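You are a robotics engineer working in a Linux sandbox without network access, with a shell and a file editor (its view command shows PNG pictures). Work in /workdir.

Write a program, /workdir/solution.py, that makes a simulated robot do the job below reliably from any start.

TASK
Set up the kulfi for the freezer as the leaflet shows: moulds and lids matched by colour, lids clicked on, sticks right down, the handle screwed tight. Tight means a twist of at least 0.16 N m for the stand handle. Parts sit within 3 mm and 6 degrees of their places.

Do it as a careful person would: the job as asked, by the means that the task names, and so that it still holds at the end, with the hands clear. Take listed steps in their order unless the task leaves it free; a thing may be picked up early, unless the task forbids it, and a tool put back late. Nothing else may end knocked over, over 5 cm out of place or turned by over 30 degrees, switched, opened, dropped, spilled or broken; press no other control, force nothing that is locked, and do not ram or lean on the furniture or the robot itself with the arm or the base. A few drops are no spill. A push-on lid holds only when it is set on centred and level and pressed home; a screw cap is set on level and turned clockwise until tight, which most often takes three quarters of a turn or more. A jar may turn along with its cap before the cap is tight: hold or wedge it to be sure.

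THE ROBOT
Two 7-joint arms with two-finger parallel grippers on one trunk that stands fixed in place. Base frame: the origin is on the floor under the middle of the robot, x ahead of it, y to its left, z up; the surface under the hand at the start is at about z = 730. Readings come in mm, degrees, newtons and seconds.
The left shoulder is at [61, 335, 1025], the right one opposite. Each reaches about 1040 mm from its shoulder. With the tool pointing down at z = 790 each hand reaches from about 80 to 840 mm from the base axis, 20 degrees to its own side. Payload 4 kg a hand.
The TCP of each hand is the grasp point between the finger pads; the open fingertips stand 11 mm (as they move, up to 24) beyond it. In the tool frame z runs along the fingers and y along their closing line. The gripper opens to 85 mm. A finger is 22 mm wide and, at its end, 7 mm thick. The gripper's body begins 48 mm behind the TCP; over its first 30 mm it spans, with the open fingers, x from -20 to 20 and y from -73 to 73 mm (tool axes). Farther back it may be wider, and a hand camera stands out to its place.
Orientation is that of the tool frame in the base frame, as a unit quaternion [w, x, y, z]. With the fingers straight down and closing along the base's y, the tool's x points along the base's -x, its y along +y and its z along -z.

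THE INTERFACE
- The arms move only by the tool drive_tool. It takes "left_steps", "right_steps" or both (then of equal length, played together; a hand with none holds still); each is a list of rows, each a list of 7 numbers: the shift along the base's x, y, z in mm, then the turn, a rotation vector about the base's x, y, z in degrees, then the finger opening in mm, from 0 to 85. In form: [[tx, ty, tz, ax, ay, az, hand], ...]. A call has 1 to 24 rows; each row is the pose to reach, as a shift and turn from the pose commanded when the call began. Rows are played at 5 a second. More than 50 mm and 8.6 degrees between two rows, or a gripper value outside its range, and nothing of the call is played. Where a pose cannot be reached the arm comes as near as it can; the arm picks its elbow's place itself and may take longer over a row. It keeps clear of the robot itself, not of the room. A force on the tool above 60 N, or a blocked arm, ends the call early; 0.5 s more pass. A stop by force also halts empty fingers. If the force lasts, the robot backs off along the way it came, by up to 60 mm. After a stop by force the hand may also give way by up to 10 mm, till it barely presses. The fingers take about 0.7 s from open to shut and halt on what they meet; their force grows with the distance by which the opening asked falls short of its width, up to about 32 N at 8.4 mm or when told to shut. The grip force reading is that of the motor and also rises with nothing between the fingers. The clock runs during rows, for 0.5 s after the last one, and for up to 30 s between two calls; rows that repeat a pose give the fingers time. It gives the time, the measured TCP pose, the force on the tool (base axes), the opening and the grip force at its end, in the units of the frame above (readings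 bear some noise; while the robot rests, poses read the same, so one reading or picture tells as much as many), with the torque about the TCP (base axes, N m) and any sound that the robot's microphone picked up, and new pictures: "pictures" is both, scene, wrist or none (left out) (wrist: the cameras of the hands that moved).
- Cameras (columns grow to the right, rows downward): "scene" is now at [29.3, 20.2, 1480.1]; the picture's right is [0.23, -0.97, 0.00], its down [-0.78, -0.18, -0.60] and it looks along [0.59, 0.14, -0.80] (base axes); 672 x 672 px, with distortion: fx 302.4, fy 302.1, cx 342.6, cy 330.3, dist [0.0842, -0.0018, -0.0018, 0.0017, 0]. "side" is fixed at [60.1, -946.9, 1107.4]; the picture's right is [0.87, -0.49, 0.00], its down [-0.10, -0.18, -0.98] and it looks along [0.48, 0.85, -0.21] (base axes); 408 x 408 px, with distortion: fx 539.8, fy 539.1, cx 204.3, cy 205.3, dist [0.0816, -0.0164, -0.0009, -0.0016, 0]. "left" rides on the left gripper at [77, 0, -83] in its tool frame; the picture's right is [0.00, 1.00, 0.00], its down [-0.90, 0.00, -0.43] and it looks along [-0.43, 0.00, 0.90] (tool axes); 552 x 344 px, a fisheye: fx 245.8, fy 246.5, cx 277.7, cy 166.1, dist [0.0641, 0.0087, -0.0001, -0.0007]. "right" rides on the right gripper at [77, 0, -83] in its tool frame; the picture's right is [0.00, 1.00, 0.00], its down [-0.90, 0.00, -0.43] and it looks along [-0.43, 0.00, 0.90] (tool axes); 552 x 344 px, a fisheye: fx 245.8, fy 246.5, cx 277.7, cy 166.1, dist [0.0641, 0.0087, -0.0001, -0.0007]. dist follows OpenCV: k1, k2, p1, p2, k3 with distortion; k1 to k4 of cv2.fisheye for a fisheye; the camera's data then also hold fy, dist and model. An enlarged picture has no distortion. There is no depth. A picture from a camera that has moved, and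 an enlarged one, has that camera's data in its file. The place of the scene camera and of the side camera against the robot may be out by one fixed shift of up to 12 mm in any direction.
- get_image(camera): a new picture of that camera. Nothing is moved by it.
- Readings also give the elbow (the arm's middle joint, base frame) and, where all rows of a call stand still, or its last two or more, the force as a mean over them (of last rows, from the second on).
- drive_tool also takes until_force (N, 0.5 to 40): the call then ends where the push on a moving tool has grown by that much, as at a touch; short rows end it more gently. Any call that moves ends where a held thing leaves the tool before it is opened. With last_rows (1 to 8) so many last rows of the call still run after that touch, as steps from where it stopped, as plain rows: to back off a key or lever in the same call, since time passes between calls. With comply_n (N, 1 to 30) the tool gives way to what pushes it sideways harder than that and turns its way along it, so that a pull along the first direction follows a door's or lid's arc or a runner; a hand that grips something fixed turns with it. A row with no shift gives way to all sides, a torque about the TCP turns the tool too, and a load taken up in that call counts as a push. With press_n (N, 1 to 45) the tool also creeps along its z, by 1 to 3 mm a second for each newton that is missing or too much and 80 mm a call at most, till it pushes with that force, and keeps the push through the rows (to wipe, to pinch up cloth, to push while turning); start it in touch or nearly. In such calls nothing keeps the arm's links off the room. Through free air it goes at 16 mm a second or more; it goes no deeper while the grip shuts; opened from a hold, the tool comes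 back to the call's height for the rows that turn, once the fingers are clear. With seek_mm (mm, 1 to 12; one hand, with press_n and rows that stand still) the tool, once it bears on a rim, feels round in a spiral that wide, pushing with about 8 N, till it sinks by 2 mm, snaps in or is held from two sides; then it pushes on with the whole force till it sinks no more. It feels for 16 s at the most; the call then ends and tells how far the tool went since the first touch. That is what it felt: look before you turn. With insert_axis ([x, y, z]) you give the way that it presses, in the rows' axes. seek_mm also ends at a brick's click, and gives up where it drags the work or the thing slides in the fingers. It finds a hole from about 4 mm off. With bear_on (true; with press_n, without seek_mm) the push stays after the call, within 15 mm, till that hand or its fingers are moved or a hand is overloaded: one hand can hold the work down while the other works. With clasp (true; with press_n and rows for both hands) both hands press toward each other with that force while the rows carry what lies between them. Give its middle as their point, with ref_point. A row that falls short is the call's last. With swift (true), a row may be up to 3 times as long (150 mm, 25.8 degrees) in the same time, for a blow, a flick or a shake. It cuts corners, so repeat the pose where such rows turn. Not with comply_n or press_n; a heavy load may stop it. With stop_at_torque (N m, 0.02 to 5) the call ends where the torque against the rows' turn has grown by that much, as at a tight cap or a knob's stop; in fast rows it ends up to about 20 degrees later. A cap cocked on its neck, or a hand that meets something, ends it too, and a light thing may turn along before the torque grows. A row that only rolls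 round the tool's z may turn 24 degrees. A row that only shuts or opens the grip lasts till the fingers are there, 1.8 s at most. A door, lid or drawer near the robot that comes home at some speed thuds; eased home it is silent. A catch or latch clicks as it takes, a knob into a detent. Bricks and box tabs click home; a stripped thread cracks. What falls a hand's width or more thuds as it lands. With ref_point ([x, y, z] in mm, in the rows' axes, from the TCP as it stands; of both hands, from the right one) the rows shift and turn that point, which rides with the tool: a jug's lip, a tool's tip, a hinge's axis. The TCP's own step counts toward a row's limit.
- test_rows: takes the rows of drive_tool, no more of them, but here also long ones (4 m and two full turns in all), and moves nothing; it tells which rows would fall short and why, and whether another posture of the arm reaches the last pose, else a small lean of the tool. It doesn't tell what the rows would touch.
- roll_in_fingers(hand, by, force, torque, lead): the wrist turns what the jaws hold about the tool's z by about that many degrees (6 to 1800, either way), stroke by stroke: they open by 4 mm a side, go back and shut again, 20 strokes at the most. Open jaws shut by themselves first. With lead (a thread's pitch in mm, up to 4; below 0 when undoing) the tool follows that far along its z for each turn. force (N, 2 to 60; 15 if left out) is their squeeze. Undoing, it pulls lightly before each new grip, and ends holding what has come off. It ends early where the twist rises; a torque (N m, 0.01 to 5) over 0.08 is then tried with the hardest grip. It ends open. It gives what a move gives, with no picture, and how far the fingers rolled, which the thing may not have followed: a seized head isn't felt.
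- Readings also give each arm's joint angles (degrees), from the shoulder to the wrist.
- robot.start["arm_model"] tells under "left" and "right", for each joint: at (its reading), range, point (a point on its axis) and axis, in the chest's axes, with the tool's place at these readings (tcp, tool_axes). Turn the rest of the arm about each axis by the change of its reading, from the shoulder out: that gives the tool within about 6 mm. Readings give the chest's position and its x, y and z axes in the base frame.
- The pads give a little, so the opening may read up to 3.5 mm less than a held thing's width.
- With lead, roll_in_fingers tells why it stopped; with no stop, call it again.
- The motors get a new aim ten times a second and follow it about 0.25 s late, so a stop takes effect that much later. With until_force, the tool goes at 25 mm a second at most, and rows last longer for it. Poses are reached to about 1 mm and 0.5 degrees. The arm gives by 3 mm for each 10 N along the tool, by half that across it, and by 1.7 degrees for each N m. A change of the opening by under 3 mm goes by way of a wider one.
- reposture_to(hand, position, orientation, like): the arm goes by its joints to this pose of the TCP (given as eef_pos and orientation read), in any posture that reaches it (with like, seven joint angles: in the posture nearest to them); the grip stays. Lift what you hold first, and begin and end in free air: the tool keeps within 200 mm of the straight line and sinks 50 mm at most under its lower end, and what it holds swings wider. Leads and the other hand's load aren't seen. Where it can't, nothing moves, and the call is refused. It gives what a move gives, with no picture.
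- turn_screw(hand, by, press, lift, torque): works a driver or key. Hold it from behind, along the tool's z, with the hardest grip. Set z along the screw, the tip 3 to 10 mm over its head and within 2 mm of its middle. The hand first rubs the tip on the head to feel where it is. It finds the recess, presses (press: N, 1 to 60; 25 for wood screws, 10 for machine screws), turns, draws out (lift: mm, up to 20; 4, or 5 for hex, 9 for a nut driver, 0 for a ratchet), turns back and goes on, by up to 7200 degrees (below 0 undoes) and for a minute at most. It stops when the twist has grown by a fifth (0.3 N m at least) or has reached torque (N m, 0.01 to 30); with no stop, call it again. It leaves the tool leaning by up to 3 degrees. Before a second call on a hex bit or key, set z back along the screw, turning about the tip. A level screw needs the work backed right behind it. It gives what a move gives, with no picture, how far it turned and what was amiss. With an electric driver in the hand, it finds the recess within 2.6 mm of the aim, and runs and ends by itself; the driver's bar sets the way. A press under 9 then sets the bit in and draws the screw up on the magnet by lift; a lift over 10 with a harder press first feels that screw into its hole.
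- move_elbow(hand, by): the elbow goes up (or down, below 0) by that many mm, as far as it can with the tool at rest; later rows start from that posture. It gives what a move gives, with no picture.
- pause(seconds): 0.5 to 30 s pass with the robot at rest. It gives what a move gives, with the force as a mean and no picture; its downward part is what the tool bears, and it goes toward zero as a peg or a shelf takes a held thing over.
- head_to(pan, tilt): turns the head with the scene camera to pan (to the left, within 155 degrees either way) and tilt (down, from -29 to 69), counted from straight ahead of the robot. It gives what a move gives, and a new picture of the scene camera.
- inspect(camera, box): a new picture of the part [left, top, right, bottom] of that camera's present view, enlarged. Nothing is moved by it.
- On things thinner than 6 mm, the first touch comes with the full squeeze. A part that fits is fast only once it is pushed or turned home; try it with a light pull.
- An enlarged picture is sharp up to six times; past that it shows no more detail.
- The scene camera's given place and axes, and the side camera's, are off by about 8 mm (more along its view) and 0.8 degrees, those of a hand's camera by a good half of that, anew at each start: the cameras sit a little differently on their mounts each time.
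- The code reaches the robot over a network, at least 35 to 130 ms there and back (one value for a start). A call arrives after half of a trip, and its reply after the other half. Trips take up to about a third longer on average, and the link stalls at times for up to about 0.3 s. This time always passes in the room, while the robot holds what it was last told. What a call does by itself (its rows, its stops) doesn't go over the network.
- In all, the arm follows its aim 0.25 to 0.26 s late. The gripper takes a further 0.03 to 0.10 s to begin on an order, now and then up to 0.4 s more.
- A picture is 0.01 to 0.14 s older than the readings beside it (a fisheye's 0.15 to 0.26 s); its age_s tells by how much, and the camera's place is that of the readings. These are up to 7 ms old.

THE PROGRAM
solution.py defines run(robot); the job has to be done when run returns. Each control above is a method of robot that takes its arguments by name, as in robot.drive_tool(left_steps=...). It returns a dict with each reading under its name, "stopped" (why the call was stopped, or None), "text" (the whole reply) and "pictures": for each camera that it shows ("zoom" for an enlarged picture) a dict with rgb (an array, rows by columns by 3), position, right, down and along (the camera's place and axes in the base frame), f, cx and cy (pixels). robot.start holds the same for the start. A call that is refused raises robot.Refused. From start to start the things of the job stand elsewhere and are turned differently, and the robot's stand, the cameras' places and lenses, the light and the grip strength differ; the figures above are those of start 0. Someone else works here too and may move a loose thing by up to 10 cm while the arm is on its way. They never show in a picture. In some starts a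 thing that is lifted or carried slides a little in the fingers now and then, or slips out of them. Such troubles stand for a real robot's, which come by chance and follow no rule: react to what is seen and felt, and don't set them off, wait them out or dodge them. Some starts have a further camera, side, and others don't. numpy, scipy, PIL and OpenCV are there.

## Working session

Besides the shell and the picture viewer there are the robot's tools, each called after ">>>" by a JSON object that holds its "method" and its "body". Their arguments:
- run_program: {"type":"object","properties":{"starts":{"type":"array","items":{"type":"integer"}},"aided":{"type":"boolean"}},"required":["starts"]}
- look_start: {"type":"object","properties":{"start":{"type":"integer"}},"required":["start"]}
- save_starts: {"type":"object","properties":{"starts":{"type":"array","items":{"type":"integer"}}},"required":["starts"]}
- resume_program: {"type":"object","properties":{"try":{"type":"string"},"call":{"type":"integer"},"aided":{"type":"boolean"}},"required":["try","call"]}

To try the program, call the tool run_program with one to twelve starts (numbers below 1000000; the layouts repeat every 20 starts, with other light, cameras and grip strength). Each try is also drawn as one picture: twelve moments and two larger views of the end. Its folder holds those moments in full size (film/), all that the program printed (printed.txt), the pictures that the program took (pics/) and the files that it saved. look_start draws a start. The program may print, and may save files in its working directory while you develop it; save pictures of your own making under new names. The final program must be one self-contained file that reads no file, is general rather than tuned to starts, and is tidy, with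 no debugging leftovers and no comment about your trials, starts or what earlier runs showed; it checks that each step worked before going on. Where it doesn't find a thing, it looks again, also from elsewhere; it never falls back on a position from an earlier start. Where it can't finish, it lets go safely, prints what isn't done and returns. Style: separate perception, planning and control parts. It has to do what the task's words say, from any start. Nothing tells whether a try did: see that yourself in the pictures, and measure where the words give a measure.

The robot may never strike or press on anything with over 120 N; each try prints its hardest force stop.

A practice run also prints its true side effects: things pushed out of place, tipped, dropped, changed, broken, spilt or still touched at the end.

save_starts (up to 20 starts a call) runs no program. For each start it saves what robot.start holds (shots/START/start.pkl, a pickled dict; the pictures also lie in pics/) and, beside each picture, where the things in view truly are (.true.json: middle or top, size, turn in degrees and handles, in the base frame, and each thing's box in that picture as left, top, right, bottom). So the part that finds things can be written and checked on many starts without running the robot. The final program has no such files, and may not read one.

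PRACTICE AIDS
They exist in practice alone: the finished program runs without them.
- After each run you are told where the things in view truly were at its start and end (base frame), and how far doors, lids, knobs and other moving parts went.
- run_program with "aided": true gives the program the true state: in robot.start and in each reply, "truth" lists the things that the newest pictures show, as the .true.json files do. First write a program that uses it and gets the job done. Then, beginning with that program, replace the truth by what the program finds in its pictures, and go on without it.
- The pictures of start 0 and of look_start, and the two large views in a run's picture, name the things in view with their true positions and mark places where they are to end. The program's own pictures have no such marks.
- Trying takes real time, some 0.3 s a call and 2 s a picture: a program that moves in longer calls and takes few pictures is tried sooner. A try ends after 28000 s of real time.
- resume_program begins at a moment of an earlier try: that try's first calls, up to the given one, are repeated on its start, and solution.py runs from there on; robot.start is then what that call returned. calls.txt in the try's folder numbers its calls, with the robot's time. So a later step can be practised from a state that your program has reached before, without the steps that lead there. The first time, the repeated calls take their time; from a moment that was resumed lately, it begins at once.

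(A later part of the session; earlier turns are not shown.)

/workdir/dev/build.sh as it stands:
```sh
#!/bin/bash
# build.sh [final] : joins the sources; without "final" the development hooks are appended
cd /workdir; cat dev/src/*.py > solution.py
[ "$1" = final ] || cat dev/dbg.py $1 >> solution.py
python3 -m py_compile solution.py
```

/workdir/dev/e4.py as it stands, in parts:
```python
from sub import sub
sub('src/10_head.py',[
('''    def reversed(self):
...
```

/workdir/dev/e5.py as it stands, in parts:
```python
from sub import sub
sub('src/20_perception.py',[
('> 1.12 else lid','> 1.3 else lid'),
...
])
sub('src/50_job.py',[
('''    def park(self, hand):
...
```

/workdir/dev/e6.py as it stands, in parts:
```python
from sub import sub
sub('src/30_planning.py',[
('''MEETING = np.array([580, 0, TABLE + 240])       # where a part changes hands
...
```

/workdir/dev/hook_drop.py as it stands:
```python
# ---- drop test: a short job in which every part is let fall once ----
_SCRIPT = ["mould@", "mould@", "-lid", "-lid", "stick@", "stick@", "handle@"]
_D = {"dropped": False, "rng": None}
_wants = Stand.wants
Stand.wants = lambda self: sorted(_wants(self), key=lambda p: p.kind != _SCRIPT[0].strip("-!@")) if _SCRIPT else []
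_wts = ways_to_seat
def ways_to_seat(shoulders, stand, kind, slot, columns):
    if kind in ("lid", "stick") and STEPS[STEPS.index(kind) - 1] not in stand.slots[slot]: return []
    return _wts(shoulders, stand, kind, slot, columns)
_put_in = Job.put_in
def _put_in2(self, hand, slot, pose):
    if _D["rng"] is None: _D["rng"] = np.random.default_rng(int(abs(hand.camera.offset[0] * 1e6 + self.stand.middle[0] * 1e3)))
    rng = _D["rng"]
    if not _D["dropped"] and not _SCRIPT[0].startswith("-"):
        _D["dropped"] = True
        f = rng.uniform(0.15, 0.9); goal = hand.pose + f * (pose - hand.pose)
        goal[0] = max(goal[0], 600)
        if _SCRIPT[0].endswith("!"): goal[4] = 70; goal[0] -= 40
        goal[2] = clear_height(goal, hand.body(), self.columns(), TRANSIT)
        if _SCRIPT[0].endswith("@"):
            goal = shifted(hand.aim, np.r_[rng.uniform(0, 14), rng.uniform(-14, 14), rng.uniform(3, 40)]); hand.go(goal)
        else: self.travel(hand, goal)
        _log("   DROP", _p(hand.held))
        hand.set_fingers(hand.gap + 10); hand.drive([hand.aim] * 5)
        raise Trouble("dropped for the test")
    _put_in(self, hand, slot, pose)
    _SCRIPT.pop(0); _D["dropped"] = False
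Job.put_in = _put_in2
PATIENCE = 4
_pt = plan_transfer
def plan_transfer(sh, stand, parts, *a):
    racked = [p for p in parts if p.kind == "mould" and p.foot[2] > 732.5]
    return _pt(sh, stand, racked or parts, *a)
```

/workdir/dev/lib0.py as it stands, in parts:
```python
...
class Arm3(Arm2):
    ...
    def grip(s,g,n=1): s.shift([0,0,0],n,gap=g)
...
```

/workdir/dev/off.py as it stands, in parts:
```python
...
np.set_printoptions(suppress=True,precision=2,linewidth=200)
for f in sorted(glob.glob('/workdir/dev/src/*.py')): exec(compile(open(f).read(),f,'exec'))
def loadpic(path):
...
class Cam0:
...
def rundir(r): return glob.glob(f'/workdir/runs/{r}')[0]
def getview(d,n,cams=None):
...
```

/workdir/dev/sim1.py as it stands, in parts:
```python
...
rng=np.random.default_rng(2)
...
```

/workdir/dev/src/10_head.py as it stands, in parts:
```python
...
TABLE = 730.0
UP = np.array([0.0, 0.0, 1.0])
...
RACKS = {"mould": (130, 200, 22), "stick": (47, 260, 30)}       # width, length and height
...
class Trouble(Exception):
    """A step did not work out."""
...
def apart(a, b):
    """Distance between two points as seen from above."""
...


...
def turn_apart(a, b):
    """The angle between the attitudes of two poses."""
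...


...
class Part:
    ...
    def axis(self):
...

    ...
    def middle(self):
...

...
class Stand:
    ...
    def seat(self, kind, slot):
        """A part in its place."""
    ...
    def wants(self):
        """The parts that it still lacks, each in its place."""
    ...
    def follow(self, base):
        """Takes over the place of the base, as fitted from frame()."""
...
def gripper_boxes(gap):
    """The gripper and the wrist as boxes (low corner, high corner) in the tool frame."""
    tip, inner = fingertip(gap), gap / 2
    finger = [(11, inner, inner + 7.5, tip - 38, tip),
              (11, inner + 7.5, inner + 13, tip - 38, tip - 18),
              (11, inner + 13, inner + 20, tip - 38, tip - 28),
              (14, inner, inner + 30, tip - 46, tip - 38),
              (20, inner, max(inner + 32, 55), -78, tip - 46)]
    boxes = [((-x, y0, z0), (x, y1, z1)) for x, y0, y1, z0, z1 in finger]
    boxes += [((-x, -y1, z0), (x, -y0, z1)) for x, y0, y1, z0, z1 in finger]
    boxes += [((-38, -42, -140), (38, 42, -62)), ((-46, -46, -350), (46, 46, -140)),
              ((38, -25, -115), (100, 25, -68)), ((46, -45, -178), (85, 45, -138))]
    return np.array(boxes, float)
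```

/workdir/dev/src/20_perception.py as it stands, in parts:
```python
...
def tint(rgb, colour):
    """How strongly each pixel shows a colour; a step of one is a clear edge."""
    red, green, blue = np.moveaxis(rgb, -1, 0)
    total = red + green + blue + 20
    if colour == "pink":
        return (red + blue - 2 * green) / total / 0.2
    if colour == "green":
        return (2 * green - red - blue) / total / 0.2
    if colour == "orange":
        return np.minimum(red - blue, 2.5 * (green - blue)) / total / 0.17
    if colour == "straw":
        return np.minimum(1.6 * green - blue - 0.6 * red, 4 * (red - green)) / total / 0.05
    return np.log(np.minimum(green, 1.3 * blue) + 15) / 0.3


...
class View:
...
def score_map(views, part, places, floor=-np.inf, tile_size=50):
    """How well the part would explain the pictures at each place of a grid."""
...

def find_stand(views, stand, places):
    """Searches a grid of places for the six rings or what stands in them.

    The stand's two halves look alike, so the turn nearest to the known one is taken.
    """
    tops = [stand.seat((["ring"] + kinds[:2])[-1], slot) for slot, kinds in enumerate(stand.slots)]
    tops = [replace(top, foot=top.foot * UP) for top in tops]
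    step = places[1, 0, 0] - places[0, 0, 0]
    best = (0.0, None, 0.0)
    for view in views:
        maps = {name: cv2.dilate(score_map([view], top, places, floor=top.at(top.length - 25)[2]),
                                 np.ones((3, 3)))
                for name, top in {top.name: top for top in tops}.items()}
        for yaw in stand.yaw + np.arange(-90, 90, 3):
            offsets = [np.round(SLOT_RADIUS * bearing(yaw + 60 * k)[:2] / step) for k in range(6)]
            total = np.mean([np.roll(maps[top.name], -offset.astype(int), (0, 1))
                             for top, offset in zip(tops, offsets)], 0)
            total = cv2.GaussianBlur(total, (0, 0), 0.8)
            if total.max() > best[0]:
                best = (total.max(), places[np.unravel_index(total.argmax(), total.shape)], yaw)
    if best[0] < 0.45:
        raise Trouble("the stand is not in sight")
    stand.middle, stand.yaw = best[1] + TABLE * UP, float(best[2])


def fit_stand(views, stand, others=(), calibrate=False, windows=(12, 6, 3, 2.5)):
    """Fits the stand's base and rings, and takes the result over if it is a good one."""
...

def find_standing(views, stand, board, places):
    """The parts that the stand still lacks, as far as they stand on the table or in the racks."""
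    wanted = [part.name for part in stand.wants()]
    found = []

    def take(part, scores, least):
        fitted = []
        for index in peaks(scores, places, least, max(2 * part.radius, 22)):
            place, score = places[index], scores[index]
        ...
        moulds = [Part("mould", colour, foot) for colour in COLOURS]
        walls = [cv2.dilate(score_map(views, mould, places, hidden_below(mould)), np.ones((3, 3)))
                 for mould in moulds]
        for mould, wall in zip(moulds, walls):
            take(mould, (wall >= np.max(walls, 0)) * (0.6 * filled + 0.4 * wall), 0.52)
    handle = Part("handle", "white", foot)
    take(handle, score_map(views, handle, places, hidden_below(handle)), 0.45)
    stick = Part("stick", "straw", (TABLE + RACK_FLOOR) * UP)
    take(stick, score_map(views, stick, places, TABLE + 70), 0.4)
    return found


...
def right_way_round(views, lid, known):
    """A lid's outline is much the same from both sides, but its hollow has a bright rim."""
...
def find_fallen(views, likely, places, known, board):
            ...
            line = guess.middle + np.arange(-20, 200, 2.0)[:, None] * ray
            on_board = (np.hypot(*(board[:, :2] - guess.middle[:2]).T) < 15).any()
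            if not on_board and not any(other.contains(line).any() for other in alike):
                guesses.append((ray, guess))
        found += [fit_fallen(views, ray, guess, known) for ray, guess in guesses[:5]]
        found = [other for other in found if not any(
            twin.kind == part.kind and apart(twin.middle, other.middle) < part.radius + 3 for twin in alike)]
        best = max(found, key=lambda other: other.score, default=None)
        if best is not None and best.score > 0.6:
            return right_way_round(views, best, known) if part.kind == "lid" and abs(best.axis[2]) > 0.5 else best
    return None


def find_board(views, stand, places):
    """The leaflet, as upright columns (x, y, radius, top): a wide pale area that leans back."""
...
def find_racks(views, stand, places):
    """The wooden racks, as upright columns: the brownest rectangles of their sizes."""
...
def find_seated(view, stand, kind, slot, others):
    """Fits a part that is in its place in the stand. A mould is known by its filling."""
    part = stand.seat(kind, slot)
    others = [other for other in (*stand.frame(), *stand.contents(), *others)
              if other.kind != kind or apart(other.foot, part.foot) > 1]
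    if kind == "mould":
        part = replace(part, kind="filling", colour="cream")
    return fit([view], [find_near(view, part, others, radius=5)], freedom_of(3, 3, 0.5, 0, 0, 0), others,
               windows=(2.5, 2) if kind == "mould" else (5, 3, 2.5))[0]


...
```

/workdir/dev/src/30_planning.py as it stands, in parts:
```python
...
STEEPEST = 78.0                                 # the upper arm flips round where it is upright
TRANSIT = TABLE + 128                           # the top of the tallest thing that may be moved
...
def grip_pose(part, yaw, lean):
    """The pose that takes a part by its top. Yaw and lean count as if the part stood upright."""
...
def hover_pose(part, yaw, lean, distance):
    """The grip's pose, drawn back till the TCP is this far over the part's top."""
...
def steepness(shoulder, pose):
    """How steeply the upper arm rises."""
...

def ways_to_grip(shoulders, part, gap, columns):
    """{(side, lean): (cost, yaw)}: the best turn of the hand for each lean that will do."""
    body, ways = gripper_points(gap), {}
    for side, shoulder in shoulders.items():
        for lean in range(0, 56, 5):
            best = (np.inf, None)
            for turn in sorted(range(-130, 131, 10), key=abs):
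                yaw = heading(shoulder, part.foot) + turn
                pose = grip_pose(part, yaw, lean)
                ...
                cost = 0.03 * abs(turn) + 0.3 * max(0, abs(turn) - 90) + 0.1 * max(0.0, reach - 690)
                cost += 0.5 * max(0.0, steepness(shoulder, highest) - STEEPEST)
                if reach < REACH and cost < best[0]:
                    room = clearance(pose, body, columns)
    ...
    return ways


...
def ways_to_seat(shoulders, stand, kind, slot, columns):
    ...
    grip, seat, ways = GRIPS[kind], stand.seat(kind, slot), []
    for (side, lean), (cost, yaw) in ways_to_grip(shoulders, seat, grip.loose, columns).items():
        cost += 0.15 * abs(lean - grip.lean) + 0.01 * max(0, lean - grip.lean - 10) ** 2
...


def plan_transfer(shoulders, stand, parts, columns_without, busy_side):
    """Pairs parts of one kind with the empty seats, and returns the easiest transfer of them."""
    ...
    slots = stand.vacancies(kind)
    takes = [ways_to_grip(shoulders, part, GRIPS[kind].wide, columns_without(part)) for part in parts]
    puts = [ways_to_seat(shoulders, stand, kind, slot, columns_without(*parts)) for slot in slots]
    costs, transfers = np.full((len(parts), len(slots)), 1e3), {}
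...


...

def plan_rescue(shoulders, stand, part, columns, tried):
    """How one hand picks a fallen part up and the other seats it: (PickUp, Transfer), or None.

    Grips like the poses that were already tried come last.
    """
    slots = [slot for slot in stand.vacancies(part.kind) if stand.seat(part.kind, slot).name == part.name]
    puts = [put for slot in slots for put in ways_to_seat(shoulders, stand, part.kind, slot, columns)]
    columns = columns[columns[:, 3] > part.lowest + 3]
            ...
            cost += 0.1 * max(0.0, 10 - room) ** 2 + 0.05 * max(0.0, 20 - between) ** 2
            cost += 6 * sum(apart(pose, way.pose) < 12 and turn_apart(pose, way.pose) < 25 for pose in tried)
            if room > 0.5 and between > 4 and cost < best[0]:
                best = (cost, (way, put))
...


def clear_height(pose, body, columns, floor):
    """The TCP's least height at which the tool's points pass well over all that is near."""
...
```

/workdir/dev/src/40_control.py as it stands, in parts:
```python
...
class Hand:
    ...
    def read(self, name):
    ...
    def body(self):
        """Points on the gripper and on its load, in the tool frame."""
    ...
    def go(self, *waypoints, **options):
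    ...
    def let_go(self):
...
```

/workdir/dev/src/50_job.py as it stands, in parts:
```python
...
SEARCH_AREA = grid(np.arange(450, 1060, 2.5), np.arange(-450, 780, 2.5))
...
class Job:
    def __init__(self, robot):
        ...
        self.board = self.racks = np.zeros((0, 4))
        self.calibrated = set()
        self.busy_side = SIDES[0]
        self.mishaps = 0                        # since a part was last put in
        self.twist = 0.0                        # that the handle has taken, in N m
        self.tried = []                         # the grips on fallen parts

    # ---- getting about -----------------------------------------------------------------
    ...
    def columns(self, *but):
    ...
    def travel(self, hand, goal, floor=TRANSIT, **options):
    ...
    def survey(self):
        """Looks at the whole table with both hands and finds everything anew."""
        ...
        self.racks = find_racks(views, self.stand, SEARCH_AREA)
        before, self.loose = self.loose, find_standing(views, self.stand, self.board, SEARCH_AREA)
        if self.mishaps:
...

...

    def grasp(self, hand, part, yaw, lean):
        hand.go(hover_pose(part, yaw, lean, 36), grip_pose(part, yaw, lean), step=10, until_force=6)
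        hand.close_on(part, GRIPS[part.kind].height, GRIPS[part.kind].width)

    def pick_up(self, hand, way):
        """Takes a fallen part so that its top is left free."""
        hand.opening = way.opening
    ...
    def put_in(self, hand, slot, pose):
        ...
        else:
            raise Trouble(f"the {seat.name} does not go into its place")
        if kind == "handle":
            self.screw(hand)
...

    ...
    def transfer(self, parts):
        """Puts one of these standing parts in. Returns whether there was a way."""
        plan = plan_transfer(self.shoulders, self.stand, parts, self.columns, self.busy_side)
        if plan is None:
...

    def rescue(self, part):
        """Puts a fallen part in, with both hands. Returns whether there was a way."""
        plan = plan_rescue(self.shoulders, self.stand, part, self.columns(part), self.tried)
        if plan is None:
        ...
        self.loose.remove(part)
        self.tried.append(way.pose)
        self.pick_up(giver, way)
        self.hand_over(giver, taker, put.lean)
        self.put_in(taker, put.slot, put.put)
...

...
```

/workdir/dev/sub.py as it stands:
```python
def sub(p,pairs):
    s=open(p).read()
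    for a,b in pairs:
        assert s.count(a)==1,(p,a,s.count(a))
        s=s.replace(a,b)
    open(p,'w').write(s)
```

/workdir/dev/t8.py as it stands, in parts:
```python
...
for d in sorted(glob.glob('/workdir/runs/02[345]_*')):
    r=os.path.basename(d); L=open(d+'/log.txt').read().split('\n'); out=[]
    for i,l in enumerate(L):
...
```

View /workdir/dev/v/a.png

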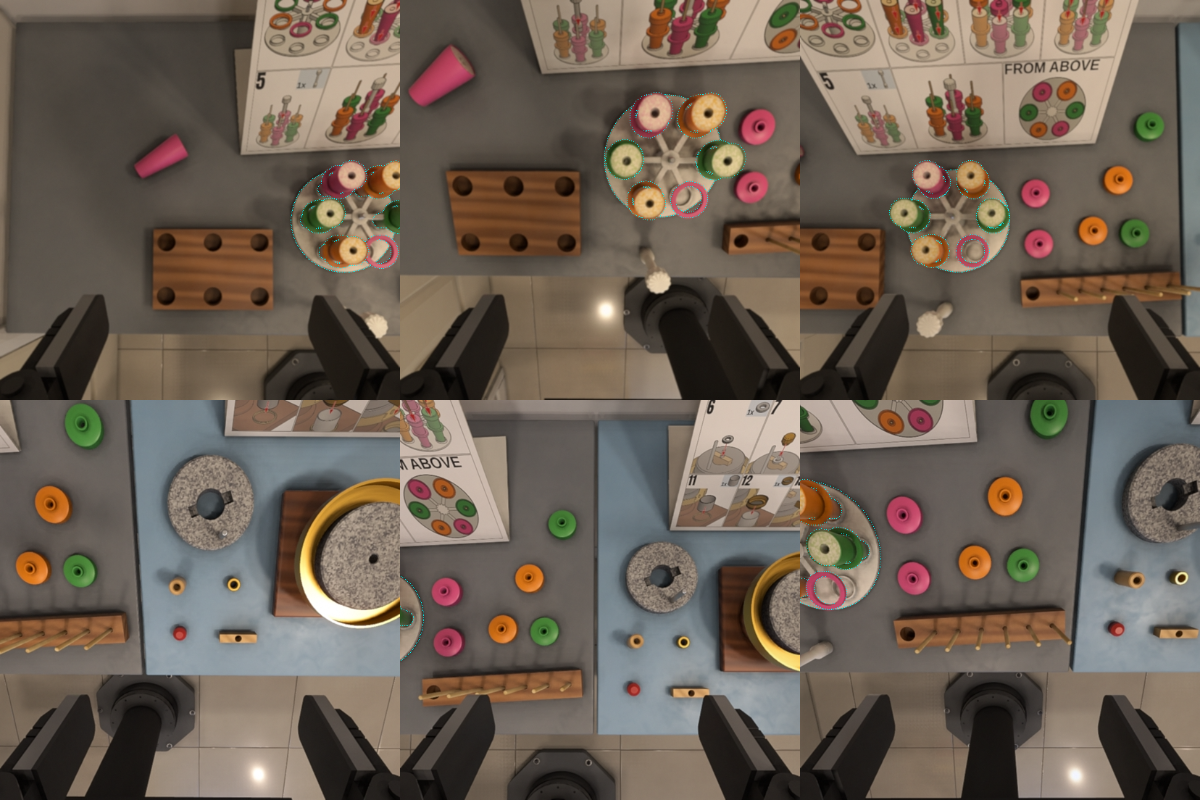

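```bash
cd /workdir/dev; cp -r src src_030; cat > /tmp/p.py <<'EOF'
from sub import sub
sub('src/10_head.py',[("""              ((38, -25, -115), (100, 25, -68)), ((46, -45, -178), (85, 45, -138))]""",
"""              ((38, -25, -122), (100, 25, -68)), ((46, -45, -178), (85, 45, -138)),
              ((-59, -28, -122), (-38, 28, -82))]""")])
sub('src/20_perception.py',[("""        return np.minimum(1.6 * green - blue - 0.6 * red, 4 * (red - green)) / total / 0.05
""","""        return np.maximum(np.minimum(1.6 * green - blue - 0.6 * red, 4 * (red - green)) / total / 0.05, -0.2)
"""),
("""    tops = [stand.seat((["ring"] + kinds[:2])[-1], slot) for slot, kinds in enumerate(stand.slots)]
    tops = [replace(top, foot=top.foot * UP) for top in tops]
""","""    tops = [(slot, stand.seat((["ring"] + kinds[:2])[-1], slot)) for slot, kinds in enumerate(stand.slots)]
    tops += [(slot, filling_of(top)) for slot, top in tops if top.kind == "mould"]
    tops = [(slot, replace(top, foot=top.foot * UP)) for slot, top in tops]
"""),
("for name, top in {top.name: top for top in tops}.items()}","for name, top in {top.name: top for _, top in tops}.items()}"),
("""            total = np.mean([np.roll(maps[top.name], -offset.astype(int), (0, 1))
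                             for top, offset in zip(tops, offsets)], 0)
""","""            total = np.mean([np.roll(maps[top.name], -offsets[slot].astype(int), (0, 1)) for slot, top in tops], 0)
"""),
("""    if best[0] < 0.45:
""","""    if best[0] < 0.4:
"""),
("""def find_stand(views""",'''def filling_of(mould):
    return replace(mould, kind="filling", colour="cream")


def find_stand(views'''),
("""        part = replace(part, kind="filling", colour="cream")
""","""        part = filling_of(part)
"""),
("def find_standing(views, stand, board, places):","def find_standing(views, stand, board, racks, places):"),
("""    take(stick, score_map(views, stick, places, TABLE + 70), 0.4)
""","""    racked = np.zeros(places.shape[:2], bool)
    for x, y, radius, _ in racks[racks[:, 3] == TABLE + RACKS["stick"][2]]:
        racked |= np.hypot(places[..., 0] - x, places[..., 1] - y) < radius + 10
    take(stick, racked * score_map(views, stick, places, TABLE + 70), 0.4)
"""),
("""        if best is not None and best.score > 0.6:
            return right_way_round(views, best, known) if part.kind == "lid" and abs(best.axis[2]) > 0.5 else best
    return None
""","""        if best is not None and best.score > 0.72:
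            break
    if best is None or best.score < 0.58:
        return None
    return right_way_round(views, best, known) if part.kind == "lid" and abs(best.axis[2]) > 0.5 else best
""")])
sub('src/50_job.py',[("find_standing(views, self.stand, self.board, SEARCH_AREA)","find_standing(views, self.stand, self.board, self.racks, SEARCH_AREA)"),
("self.tried = []                         # the grips on fallen parts","self.tried = []                         # the hands' poses at takes and puts since then"),
("        self.twist = 0.0                        # that the handle has taken, in N m\n",""),
("        self.calibrated = set()\n","        self.twist = 0.0                        # that the handle has taken, in N m\n        self.calibrated = set()\n"),
("""        self.mishaps = 0
        hand.let_go()""","""        self.mishaps, self.tried = 0, []
        hand.let_go()"""),
("""    def grasp(self, hand, part, yaw, lean):
        hand.go(hover_pose(part, yaw, lean, 36), grip_pose(part, yaw, lean), step=10, until_force=6)
""","""    def grasp(self, hand, part, yaw, lean):
        pose = grip_pose(part, yaw, lean)
        if hand.follow([hover_pose(part, yaw, lean, 36), pose], step=10, until_force=6):
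            self.blocked.append(pose)
            raise Trouble(f"the {hand.side} hand does not get down to the {part.name}")
"""),
("""            raise Trouble(f"the {seat.name} does not go into its place")
""","""            self.blocked.append(pose)
            raise Trouble(f"the {seat.name} does not go into its place")
"""),
("self.tried = []                         # the hands' poses at takes and puts since then","self.blocked = []                       # poses of a hand that did not work since then"),
("self.mishaps, self.tried = 0, []","self.mishaps, self.blocked = 0, []"),
("self.columns(part), self.tried)","self.columns(part), self.blocked)"),
("        self.tried.append(way.pose)\n        self.pick_up(giver, way)\n","        self.blocked.append(way.pose)           # in case that it fails\n        self.pick_up(giver, way)\n"),
("parts, self.columns, self.busy_side)","parts, self.columns, self.busy_side, self.blocked)")])
sub('src/30_planning.py',[("""def ways_to_grip(shoulders, part, gap, columns):""",'''def repeat_cost(pose, blocked):
    """Keeps a plan off the poses that have not worked."""
    return 6 * sum(apart(pose, other) < 12 and turn_apart(pose, other) < 25 for other in blocked)


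def ways_to_grip(shoulders, part, gap, columns, blocked):'''),
("""steepness(shoulder, highest) - STEEPEST)
""","""steepness(shoulder, highest) - STEEPEST) + repeat_cost(pose, blocked)
"""),
("def ways_to_seat(shoulders, stand, kind, slot, columns):","def ways_to_seat(shoulders, stand, kind, slot, columns, blocked):"),
("seat, grip.loose, columns)","seat, grip.loose, columns, blocked)"),
("columns_without, busy_side):","columns_without, busy_side, blocked):"),
("columns_without(part)) for","columns_without(part), blocked) for"),
("columns_without(*parts)) for","columns_without(*parts), blocked) for"),
('''def plan_rescue(shoulders, stand, part, columns, tried):
    """How one hand picks a fallen part up and the other seats it: (PickUp, Transfer), or None.

    Grips like the poses that were already tried come last.
    """
''','''def plan_rescue(shoulders, stand, part, columns, blocked):
    """How one hand picks a fallen part up and the other seats it: (PickUp, Transfer), or None."""
'''),
("part.kind, slot, columns)]","part.kind, slot, columns, blocked)]"),
("            cost += 6 * sum(apart(pose, way.pose) < 12 and turn_apart(pose, way.pose) < 25 for pose in tried)\n","            cost += repeat_cost(way.pose, blocked)\n")])
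sub('hook_drop.py',[("def ways_to_seat(shoulders, stand, kind, slot, columns):","def ways_to_seat(shoulders, stand, kind, slot, *a):"),("_wts(shoulders, stand, kind, slot, columns)","_wts(shoulders, stand, kind, slot, *a)")])
EOF
PYTHONPATH=. python3 /tmp/p.py; cat > t20.py <<'EOF'
# every survey of the given runs: stand search from a wrong guess, and the standing parts
src=''.join(open(f).read() for f in sorted(__import__('glob').glob('/workdir/dev/src/*.py')))
exec(open('off.py').read())
exec(src.replace("    if best[0] < 0.4:\n","    BEST.append(best[0])\n    if best[0] < 0.4:\n")); BEST=[]
import re
for run in sys.argv[1:]:
    L=open(rundir(run)+'/log.txt').read()
    for m in re.finditer(r'>> survey(.*?)(<< survey|!! survey)',L,re.S):
        ns=[int(x) for x in re.findall(r'LOOK (\d+)',m.group(1))]
        if len(ns)<6: continue
        try: e=getview(run,ns[-1]+1).k['job']['errors']
        except Exception: e=getview(run,ns[-1]).k['job']['errors']
        cams={}
        for k in e: cams[k]=Cam0(); cams[k].error=e[k]
        vs=[getview(run,n,cams) for n in ns]; st=vs[-1].stand; m0,y0=st.middle.copy(),st.yaw
        try: find_stand(vs,st,SEARCH_AREA)
        except Trouble: pass
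        d=(apart(m0,st.middle),st.yaw-y0); ok=fit_stand(vs,st,windows=(5,3,2.5))
        out=''
        if '-s' in __import__('os').environ.get('OPT',''):
            P=find_standing(vs,st,find_board(vs,st,SEARCH_AREA),find_racks(vs,st,SEARCH_AREA),SEARCH_AREA)
            out=' '.join('%d,%d:%.2f'%(*p.foot[:2],p.score) for p in P if p.kind=='stick')+' | %d of %d'%(len(P),len(st.wants()))
        print(run,ns[0],[len(s) for s in st.slots],'%.2f'%BEST[-1],'off %.0f %.0f'%d,ok,out,flush=True)
EOF
(OPT=-s OMP_NUM_THREADS=1 timeout 560 python3 t20.py 030_start39 030_start37 030_start38 030_start35 030_start34 > /tmp/a.txt & OPT=-s OMP_NUM_THREADS=1 timeout 560 python3 t20.py 030_start33 029_start9 > /tmp/b.txt; wait); cat /tmp/a.txt /tmp/b.txt
```

```text
030_start39 1 [0, 0, 0, 0, 0, 0] 0.83 off 0 0 True 581,-110:0.81 569,67:0.77 578,-73:0.77 575,-37:0.76 573,-1:0.72 572,33:0.70 | 19 of 19
030_start39 24 [1, 1, 1, 1, 1, 0] 0.60 off 1 0 True 575,-37:0.81 581,-111:0.80 569,67:0.79 578,-74:0.74 571,31:0.72 574,-2:0.65 | 13 of 14
030_start39 30 [1, 1, 1, 1, 1, 0] 0.63 off 1 0 True 580,-109:0.83 572,-1:0.83 576,-37:0.80 578,-73:0.78 570,34:0.75 569,69:0.72 | 13 of 14
030_start37 1 [0, 0, 0, 0, 0, 0] 0.83 off 0 0 True 539,-196:0.90 540,-161:0.84 543,-53:0.84 542,-125:0.84 545,-17:0.81 542,-89:0.76 | 19 of 19
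030_start37 26 [1, 1, 1, 1, 1, 1] 0.64 off 1 0 True 539,-197:0.91 540,-161:0.86 542,-125:0.85 543,-53:0.81 544,-16:0.80 543,-89:0.75 | 13 of 13
030_start38 1 [0, 0, 0, 0, 0, 0] 0.83 off 1 0 True 543,-153:0.86 546,-82:0.80 545,-118:0.79 551,26:0.76 547,-46:0.74 548,-9:0.65 | 19 of 19
030_start38 28 [2, 1, 1, 1, 1, 1] 0.64 off 1 0 True 543,-153:0.85 544,-118:0.80 546,-82:0.79 546,-46:0.76 550,25:0.71 548,-9:0.68 | 12 of 12
030_start35 1 [0, 0, 0, 0, 0, 0] 0.83 off 0 0 True 613,-85:0.87 613,-46:0.85 613,-11:0.82 616,-156:0.82 613,22:0.78 613,-123:0.78 | 19 of 19
030_start34 1 [0, 0, 0, 0, 0, 0] 0.83 off 1 0 True 596,-85:0.86 597,-47:0.84 593,-156:0.83 594,-121:0.82 592,-191:0.82 599,-12:0.79 | 19 of 19
030_start33 1 [0, 0, 0, 0, 0, 0] 0.83 off 1 0 True 550,-199:0.87 547,-163:0.87 533,-20:0.82 544,-128:0.81 536,-56:0.79 539,-92:0.74 | 19 of 19
030_start33 36 [1, 2, 2, 2, 2, 2] 0.67 off 2 0 True 550,-199:0.85 547,-163:0.85 533,-20:0.83 544,-127:0.81 535,-56:0.77 539,-92:0.76 | 8 of 8
030_start33 43 [1, 2, 2, 2, 2, 2] 0.65 off 2 0 True 543,-127:0.87 549,-199:0.86 539,-93:0.85 546,-163:0.84 535,-57:0.79 533,-20:0.78 | 8 of 8
030_start33 50 [1, 2, 2, 2, 2, 2] 0.67 off 3 0 True 534,-24:0.82 539,-91:0.82 543,-127:0.80 547,-164:0.80 537,-57:0.78 550,-200:0.77 | 8 of 8
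030_start33 61 [2, 2, 2, 2, 2, 2] 0.69 off 0 0 True 547,-163:0.90 532,-20:0.83 549,-199:0.82 535,-56:0.79 544,-128:0.78 540,-92:0.76 | 7 of 7
029_start9 1 [0, 0, 0, 0, 0, 0] 0.83 off 0 0 True 575,-107:0.85 578,1:0.84 577,-35:0.82 575,-71:0.80 580,36:0.72 583,71:0.70 | 19 of 19
029_start9 14 [0, 0, 0, 0, 0, 0] 0.83 off 0 0 True 574,-106:0.83 577,-35:0.83 578,1:0.80 575,-71:0.79 583,71:0.73 581,37:0.70 | 18 of 19
029_start9 23 [0, 1, 0, 0, 0, 0] 0.79 off 1 0 True 574,-107:0.86 577,-35:0.86 578,0:0.83 575,-71:0.79 581,68:0.75 580,37:0.70 | 16 of 18
029_start9 36 [0, 2, 0, 0, 2, 0] 0.77 off 0 0 True 577,-35:0.85 578,1:0.85 574,-107:0.84 583,72:0.73 580,37:0.71 | 12 of 15
029_start9 50 [0, 2, 0, 0, 3, 0] 0.77 off 0 0 True 577,-36:0.85 578,0:0.83 580,36:0.72 583,71:0.70 | 11 of 14
029_start9 64 [0, 3, 0, 0, 3, 0] 0.77 off 1 0 True 577,-36:0.86 578,0:0.81 580,36:0.73 583,70:0.70 | 11 of 13
```

```bash
cd /workdir/dev; cat > /tmp/p.py <<'EOF'
from sub import sub
sub('src/20_perception.py',[("TABLE + 70), 0.4)","TABLE + 70), 0.35)")])
sub('hook_drop.py',[('''["mould@", "mould@", "-lid", "-lid", "stick@", "stick@", "handle@"]''','''["mould^", "mould^", "mould^", "lid^", "lid^", "stick^", "stick^", "handle^"]'''),
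('strip("-!@")','strip("-!@^")'),
('''        if _SCRIPT[0].endswith("@"):''','''        if _SCRIPT[0].endswith("^"):
            goal = hand.pose + rng.uniform(0, 25) / apart(pose, hand.pose) * (pose - hand.pose)
            goal[2] = clear_height(goal, hand.body(), self.columns(), TRANSIT); self.travel(hand, goal)
        elif _SCRIPT[0].endswith("@"):'''),
('''p.kind == "mould" and p.foot[2] > 732.5]''','''p.kind == "mould" and p.foot[0] > 590]'''),('PATIENCE = 4','PATIENCE = 3')])
EOF
PYTHONPATH=. python3 /tmp/p.py; ./build.sh && python3 sim1.py 2>&1 | tail -2; ./build.sh dev/hook_drop.py
```

```text
Done. The handle is tightened to 0.50 N m.
257 1888
```

>>> {"method": "run_program", "body": {"starts": [3,4,6,7], "aided": true}}

```text
start 3: the program ran to its end; ended at 312 s after 101 calls; force stops 0; side effects: none; picture: runs/031_start3/film.png
truly, at the start (base frame, mm): kulfi stand middle [690.0, 40.0, 764.0], turned -90.0 degrees; green kulfi mould middle [637.0, 256.0, 779.0], turned -91.0 degrees; kulfi stick middle [546.0, -121.0, 798.0], turned -86.0 degrees; orange kulfi mould middle [546.0, 180.0, 779.0], turned -91.0 degrees; kulfi stick middle [549.0, -157.0, 798.0], turned -86.0 degrees; pink kulfi mould middle [598.0, 430.0, 774.0], turned 115.0 degrees; kulfi stick middle [552.0, -193.0, 798.0], turned -86.0 degrees; green kulfi mould middle [547.0, 258.0, 779.0], turned -91.0 degrees; kulfi stick middle [554.0, -228.0, 798.0], turned -86.0 degrees; orange kulfi mould middle [718.0, 248.0, 774.0], turned -87.0 degrees; kulfi stick middle [557.0, -264.0, 798.0], turned -86.0 degrees; pink kulfi mould middle [718.0, 332.0, 774.0], turned 134.0 degrees; kulfi stick middle [560.0, -300.0, 798.0], turned -86.0 degrees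; green mould lid middle [704.0, -295.0, 739.0], turned -42.0 degrees; orange mould lid middle [681.0, -207.0, 739.0], turned 175.0 degrees; pink mould lid middle [752.0, -114.0, 739.0], turned 176.0 degrees
truly, at the end (base frame, mm): kulfi stand middle [690.0, 40.0, 764.0], turned -90.0 degrees; green kulfi mould middle [639.0, 286.0, 769.0], turned -20.0 degrees; kulfi stick middle [546.0, -121.0, 798.0], turned -86.0 degrees; orange kulfi mould middle [546.0, 180.0, 779.0], turned -91.0 degrees; kulfi stick middle [549.0, -157.0, 798.0], turned -86.0 degrees; pink kulfi mould middle [598.0, 430.0, 774.0], turned 115.0 degrees; kulfi stick middle [552.0, -193.0, 798.0], turned -86.0 degrees; green kulfi mould middle [547.0, 258.0, 779.0], turned -92.0 degrees; kulfi stick middle [554.0, -228.0, 798.0], turned -86.0 degrees; orange kulfi mould middle [718.0, 248.0, 774.0], turned -87.0 degrees; kulfi stick middle [557.0, -264.0, 798.0], turned -86.0 degrees; pink kulfi mould middle [718.0, 332.0, 774.0], turned 134.0 degrees; kulfi stick middle [560.0, -300.0, 798.0], turned -86.0 degrees; green mould lid middle [704.0, -295.0, 739.0], turned -42.0 degrees; orange mould lid middle [681.0, -207.0, 739.0], turned 175.0 degrees; pink mould lid middle [752.0, -114.0, 739.0], turned 176.0 degrees
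Mishap: dropped for the test
Mishap: the left hand was stopped: out of reach
Mishap: the left hand was stopped: out of reach
Not done: 2 x green mould, 2 x orange mould, 2 x pink mould, 2 x green lid, 2 x orange lid, 2 x pink lid, 6 x stick, 1 x handle

start 4: the program ran to its end; ended at 311 s after 97 calls; force stops 0; side effects: none; picture: runs/031_start4/film.png
truly, at the start (base frame, mm): kulfi stand middle [732.0, 189.0, 764.0], turned -90.0 degrees; green kulfi mould middle [773.0, 462.0, 774.0], turned -20.0 degrees; kulfi stick middle [610.0, 18.0, 798.0], turned -98.0 degrees; orange kulfi mould middle [604.0, 345.0, 779.0], turned -82.0 degrees; kulfi stick middle [605.0, -18.0, 798.0], turned -98.0 degrees; pink kulfi mould middle [583.0, 500.0, 779.0], turned -82.0 degrees; kulfi stick middle [600.0, -53.0, 798.0], turned -98.0 degrees; green kulfi mould middle [594.0, 423.0, 779.0], turned -82.0 degrees; kulfi stick middle [595.0, -89.0, 798.0], turned -98.0 degrees; orange kulfi mould middle [693.0, 357.0, 779.0], turned -82.0 degrees; kulfi stick middle [590.0, -124.0, 798.0], turned -98.0 degrees; pink kulfi mould middle [631.0, 640.0, 774.0], turned -133.0 degrees; kulfi stick middle [585.0, -160.0, 798.0], turned -98.0 degrees; green mould lid middle [764.0, -147.0, 739.0], turned 160.0 degrees; orange mould lid middle [688.0, -34.0, 739.0], turned -171.0 degrees; pink mould lid middle [781.0, 28.0, 739.0], turned 176.0 degrees
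truly, at the end (base frame, mm): kulfi stand middle [732.0, 189.0, 764.0], turned -90.0 degrees; green kulfi mould middle [775.0, 460.0, 747.0], turned -7.0 degrees; kulfi stick middle [610.0, 18.0, 798.0], turned -98.0 degrees; orange kulfi mould middle [604.0, 345.0, 779.0], turned -82.0 degrees; kulfi stick middle [605.0, -18.0, 798.0], turned -98.0 degrees; pink kulfi mould middle [583.0, 500.0, 779.0], turned -82.0 degrees; kulfi stick middle [600.0, -53.0, 798.0], turned -98.0 degrees; green kulfi mould middle [594.0, 423.0, 779.0], turned -82.0 degrees; kulfi stick middle [595.0, -89.0, 798.0], turned -98.0 degrees; orange kulfi mould middle [693.0, 357.0, 779.0], turned -82.0 degrees; kulfi stick middle [590.0, -124.0, 798.0], turned -98.0 degrees; pink kulfi mould middle [631.0, 640.0, 774.0], turned -133.0 degrees; kulfi stick middle [585.0, -160.0, 798.0], turned -98.0 degrees; green mould lid middle [764.0, -147.0, 739.0], turned 160.0 degrees; orange mould lid middle [688.0, -34.0, 739.0], turned -171.0 degrees; pink mould lid middle [781.0, 28.0, 739.0], turned 176.0 degrees
Mishap: dropped for the test
Mishap: the left hand was stopped: out of reach
Mishap: the green mould slipped out of the left hand
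Not done: 2 x green mould, 2 x orange mould, 2 x pink mould, 2 x green lid, 2 x orange lid, 2 x pink lid, 6 x stick, 1 x handle

start 6: the program ran to its end; ended at 316 s after 101 calls; force stops 0; side effects: none; picture: runs/031_start6/film.png
truly, at the start (base frame, mm): kulfi stand middle [695.0, 133.0, 764.0], turned -86.0 degrees; green kulfi mould middle [717.0, 402.0, 774.0], turned 24.0 degrees; kulfi stick middle [559.0, 3.0, 798.0], turned -90.0 degrees; orange kulfi mould middle [558.0, 283.0, 779.0], turned -90.0 degrees; kulfi stick middle [559.0, -33.0, 798.0], turned -90.0 degrees; pink kulfi mould middle [548.0, 494.0, 774.0], turned -61.0 degrees; kulfi stick middle [559.0, -69.0, 798.0], turned -90.0 degrees; green kulfi mould middle [558.0, 361.0, 779.0], turned -90.0 degrees; kulfi stick middle [559.0, -105.0, 798.0], turned -90.0 degrees; orange kulfi mould middle [754.0, 292.0, 774.0], turned 39.0 degrees; kulfi stick middle [559.0, -141.0, 798.0], turned -90.0 degrees; pink kulfi mould middle [766.0, 559.0, 774.0], turned 59.0 degrees; kulfi stick middle [559.0, -177.0, 798.0], turned -90.0 degrees; green mould lid middle [690.0, -194.0, 739.0], turned -81.0 degrees; orange mould lid middle [639.0, -105.0, 739.0], turned -170.0 degrees; pink mould lid middle [747.0, -21.0, 739.0], turned 167.0 degrees
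truly, at the end (base frame, mm): kulfi stand middle [695.0, 133.0, 764.0], turned -86.0 degrees; green kulfi mould middle [728.0, 459.0, 747.0], turned -13.0 degrees; kulfi stick middle [559.0, 3.0, 798.0], turned -90.0 degrees; orange kulfi mould middle [558.0, 283.0, 779.0], turned -90.0 degrees; kulfi stick middle [559.0, -33.0, 798.0], turned -90.0 degrees; pink kulfi mould middle [548.0, 494.0, 774.0], turned -61.0 degrees; kulfi stick middle [559.0, -69.0, 798.0], turned -90.0 degrees; green kulfi mould middle [558.0, 361.0, 779.0], turned -90.0 degrees; kulfi stick middle [559.0, -105.0, 798.0], turned -90.0 degrees; orange kulfi mould middle [754.0, 292.0, 774.0], turned 39.0 degrees; kulfi stick middle [559.0, -141.0, 798.0], turned -90.0 degrees; pink kulfi mould middle [766.0, 559.0, 774.0], turned 59.0 degrees; kulfi stick middle [559.0, -177.0, 798.0], turned -90.0 degrees; green mould lid middle [690.0, -194.0, 739.0], turned -81.0 degrees; orange mould lid middle [639.0, -105.0, 739.0], turned -170.0 degrees; pink mould lid middle [747.0, -21.0, 739.0], turned 167.0 degrees
Mishap: dropped for the test
Mishap: the left hand was stopped: out of reach
Mishap: the left hand was stopped: out of reach
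Not done: 2 x green mould, 2 x orange mould, 2 x pink mould, 2 x green lid, 2 x orange lid, 2 x pink lid, 6 x stick, 1 x handle

start 7: the program ran to its end; ended at 275 s after 91 calls; force stops 0; side effects: none; picture: runs/031_start7/film.png
truly, at the start (base frame, mm): kulfi stand middle [690.0, 90.0, 764.0], turned -91.0 degrees; green kulfi mould middle [719.0, 351.0, 774.0], turned -136.0 degrees; kulfi stick middle [550.0, -75.0, 798.0], turned -94.0 degrees; orange kulfi mould middle [554.0, 222.0, 779.0], turned -88.0 degrees; kulfi stick middle [547.0, -111.0, 798.0], turned -94.0 degrees; pink kulfi mould middle [566.0, 480.0, 774.0], turned 175.0 degrees; kulfi stick middle [545.0, -147.0, 798.0], turned -94.0 degrees; green kulfi mould middle [551.0, 300.0, 779.0], turned -88.0 degrees; kulfi stick middle [542.0, -183.0, 798.0], turned -94.0 degrees; orange kulfi mould middle [725.0, 240.0, 774.0], turned 17.0 degrees; kulfi stick middle [539.0, -219.0, 798.0], turned -94.0 degrees; pink kulfi mould middle [651.0, 486.0, 774.0], turned 33.0 degrees; kulfi stick middle [537.0, -255.0, 798.0], turned -94.0 degrees; green mould lid middle [656.0, -239.0, 739.0], turned -164.0 degrees; orange mould lid middle [623.0, -166.0, 739.0], turned -7.0 degrees; pink mould lid middle [746.0, -63.0, 739.0], turned 169.0 degrees
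truly, at the end (base frame, mm): kulfi stand middle [690.0, 90.0, 764.0], turned -91.0 degrees; green kulfi mould middle [727.0, 384.0, 774.0], turned 67.0 degrees; kulfi stick middle [550.0, -75.0, 798.0], turned -94.0 degrees; orange kulfi mould middle [554.0, 222.0, 779.0], turned -88.0 degrees; kulfi stick middle [547.0, -111.0, 798.0], turned -94.0 degrees; pink kulfi mould middle [566.0, 480.0, 774.0], turned 175.0 degrees; kulfi stick middle [545.0, -147.0, 798.0], turned -94.0 degrees; green kulfi mould middle [551.0, 300.0, 779.0], turned -88.0 degrees; kulfi stick middle [542.0, -183.0, 798.0], turned -94.0 degrees; orange kulfi mould middle [703.0, 321.0, 747.0], turned 132.0 degrees; kulfi stick middle [539.0, -219.0, 798.0], turned -94.0 degrees; pink kulfi mould middle [651.0, 486.0, 774.0], turned 33.0 degrees; kulfi stick middle [537.0, -255.0, 798.0], turned -94.0 degrees; green mould lid middle [656.0, -239.0, 739.0], turned -164.0 degrees; orange mould lid middle [623.0, -166.0, 739.0], turned -7.0 degrees; pink mould lid middle [746.0, -63.0, 739.0], turned 169.0 degrees
Mishap: dropped for the test
Mishap: the green mould slipped out of the left hand
Mishap: the orange mould slipped out of the left hand
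Not done: 2 x green mould, 2 x orange mould, 2 x pink mould, 2 x green lid, 2 x orange lid, 2 x pink lid, 6 x stick, 1 x handle
```

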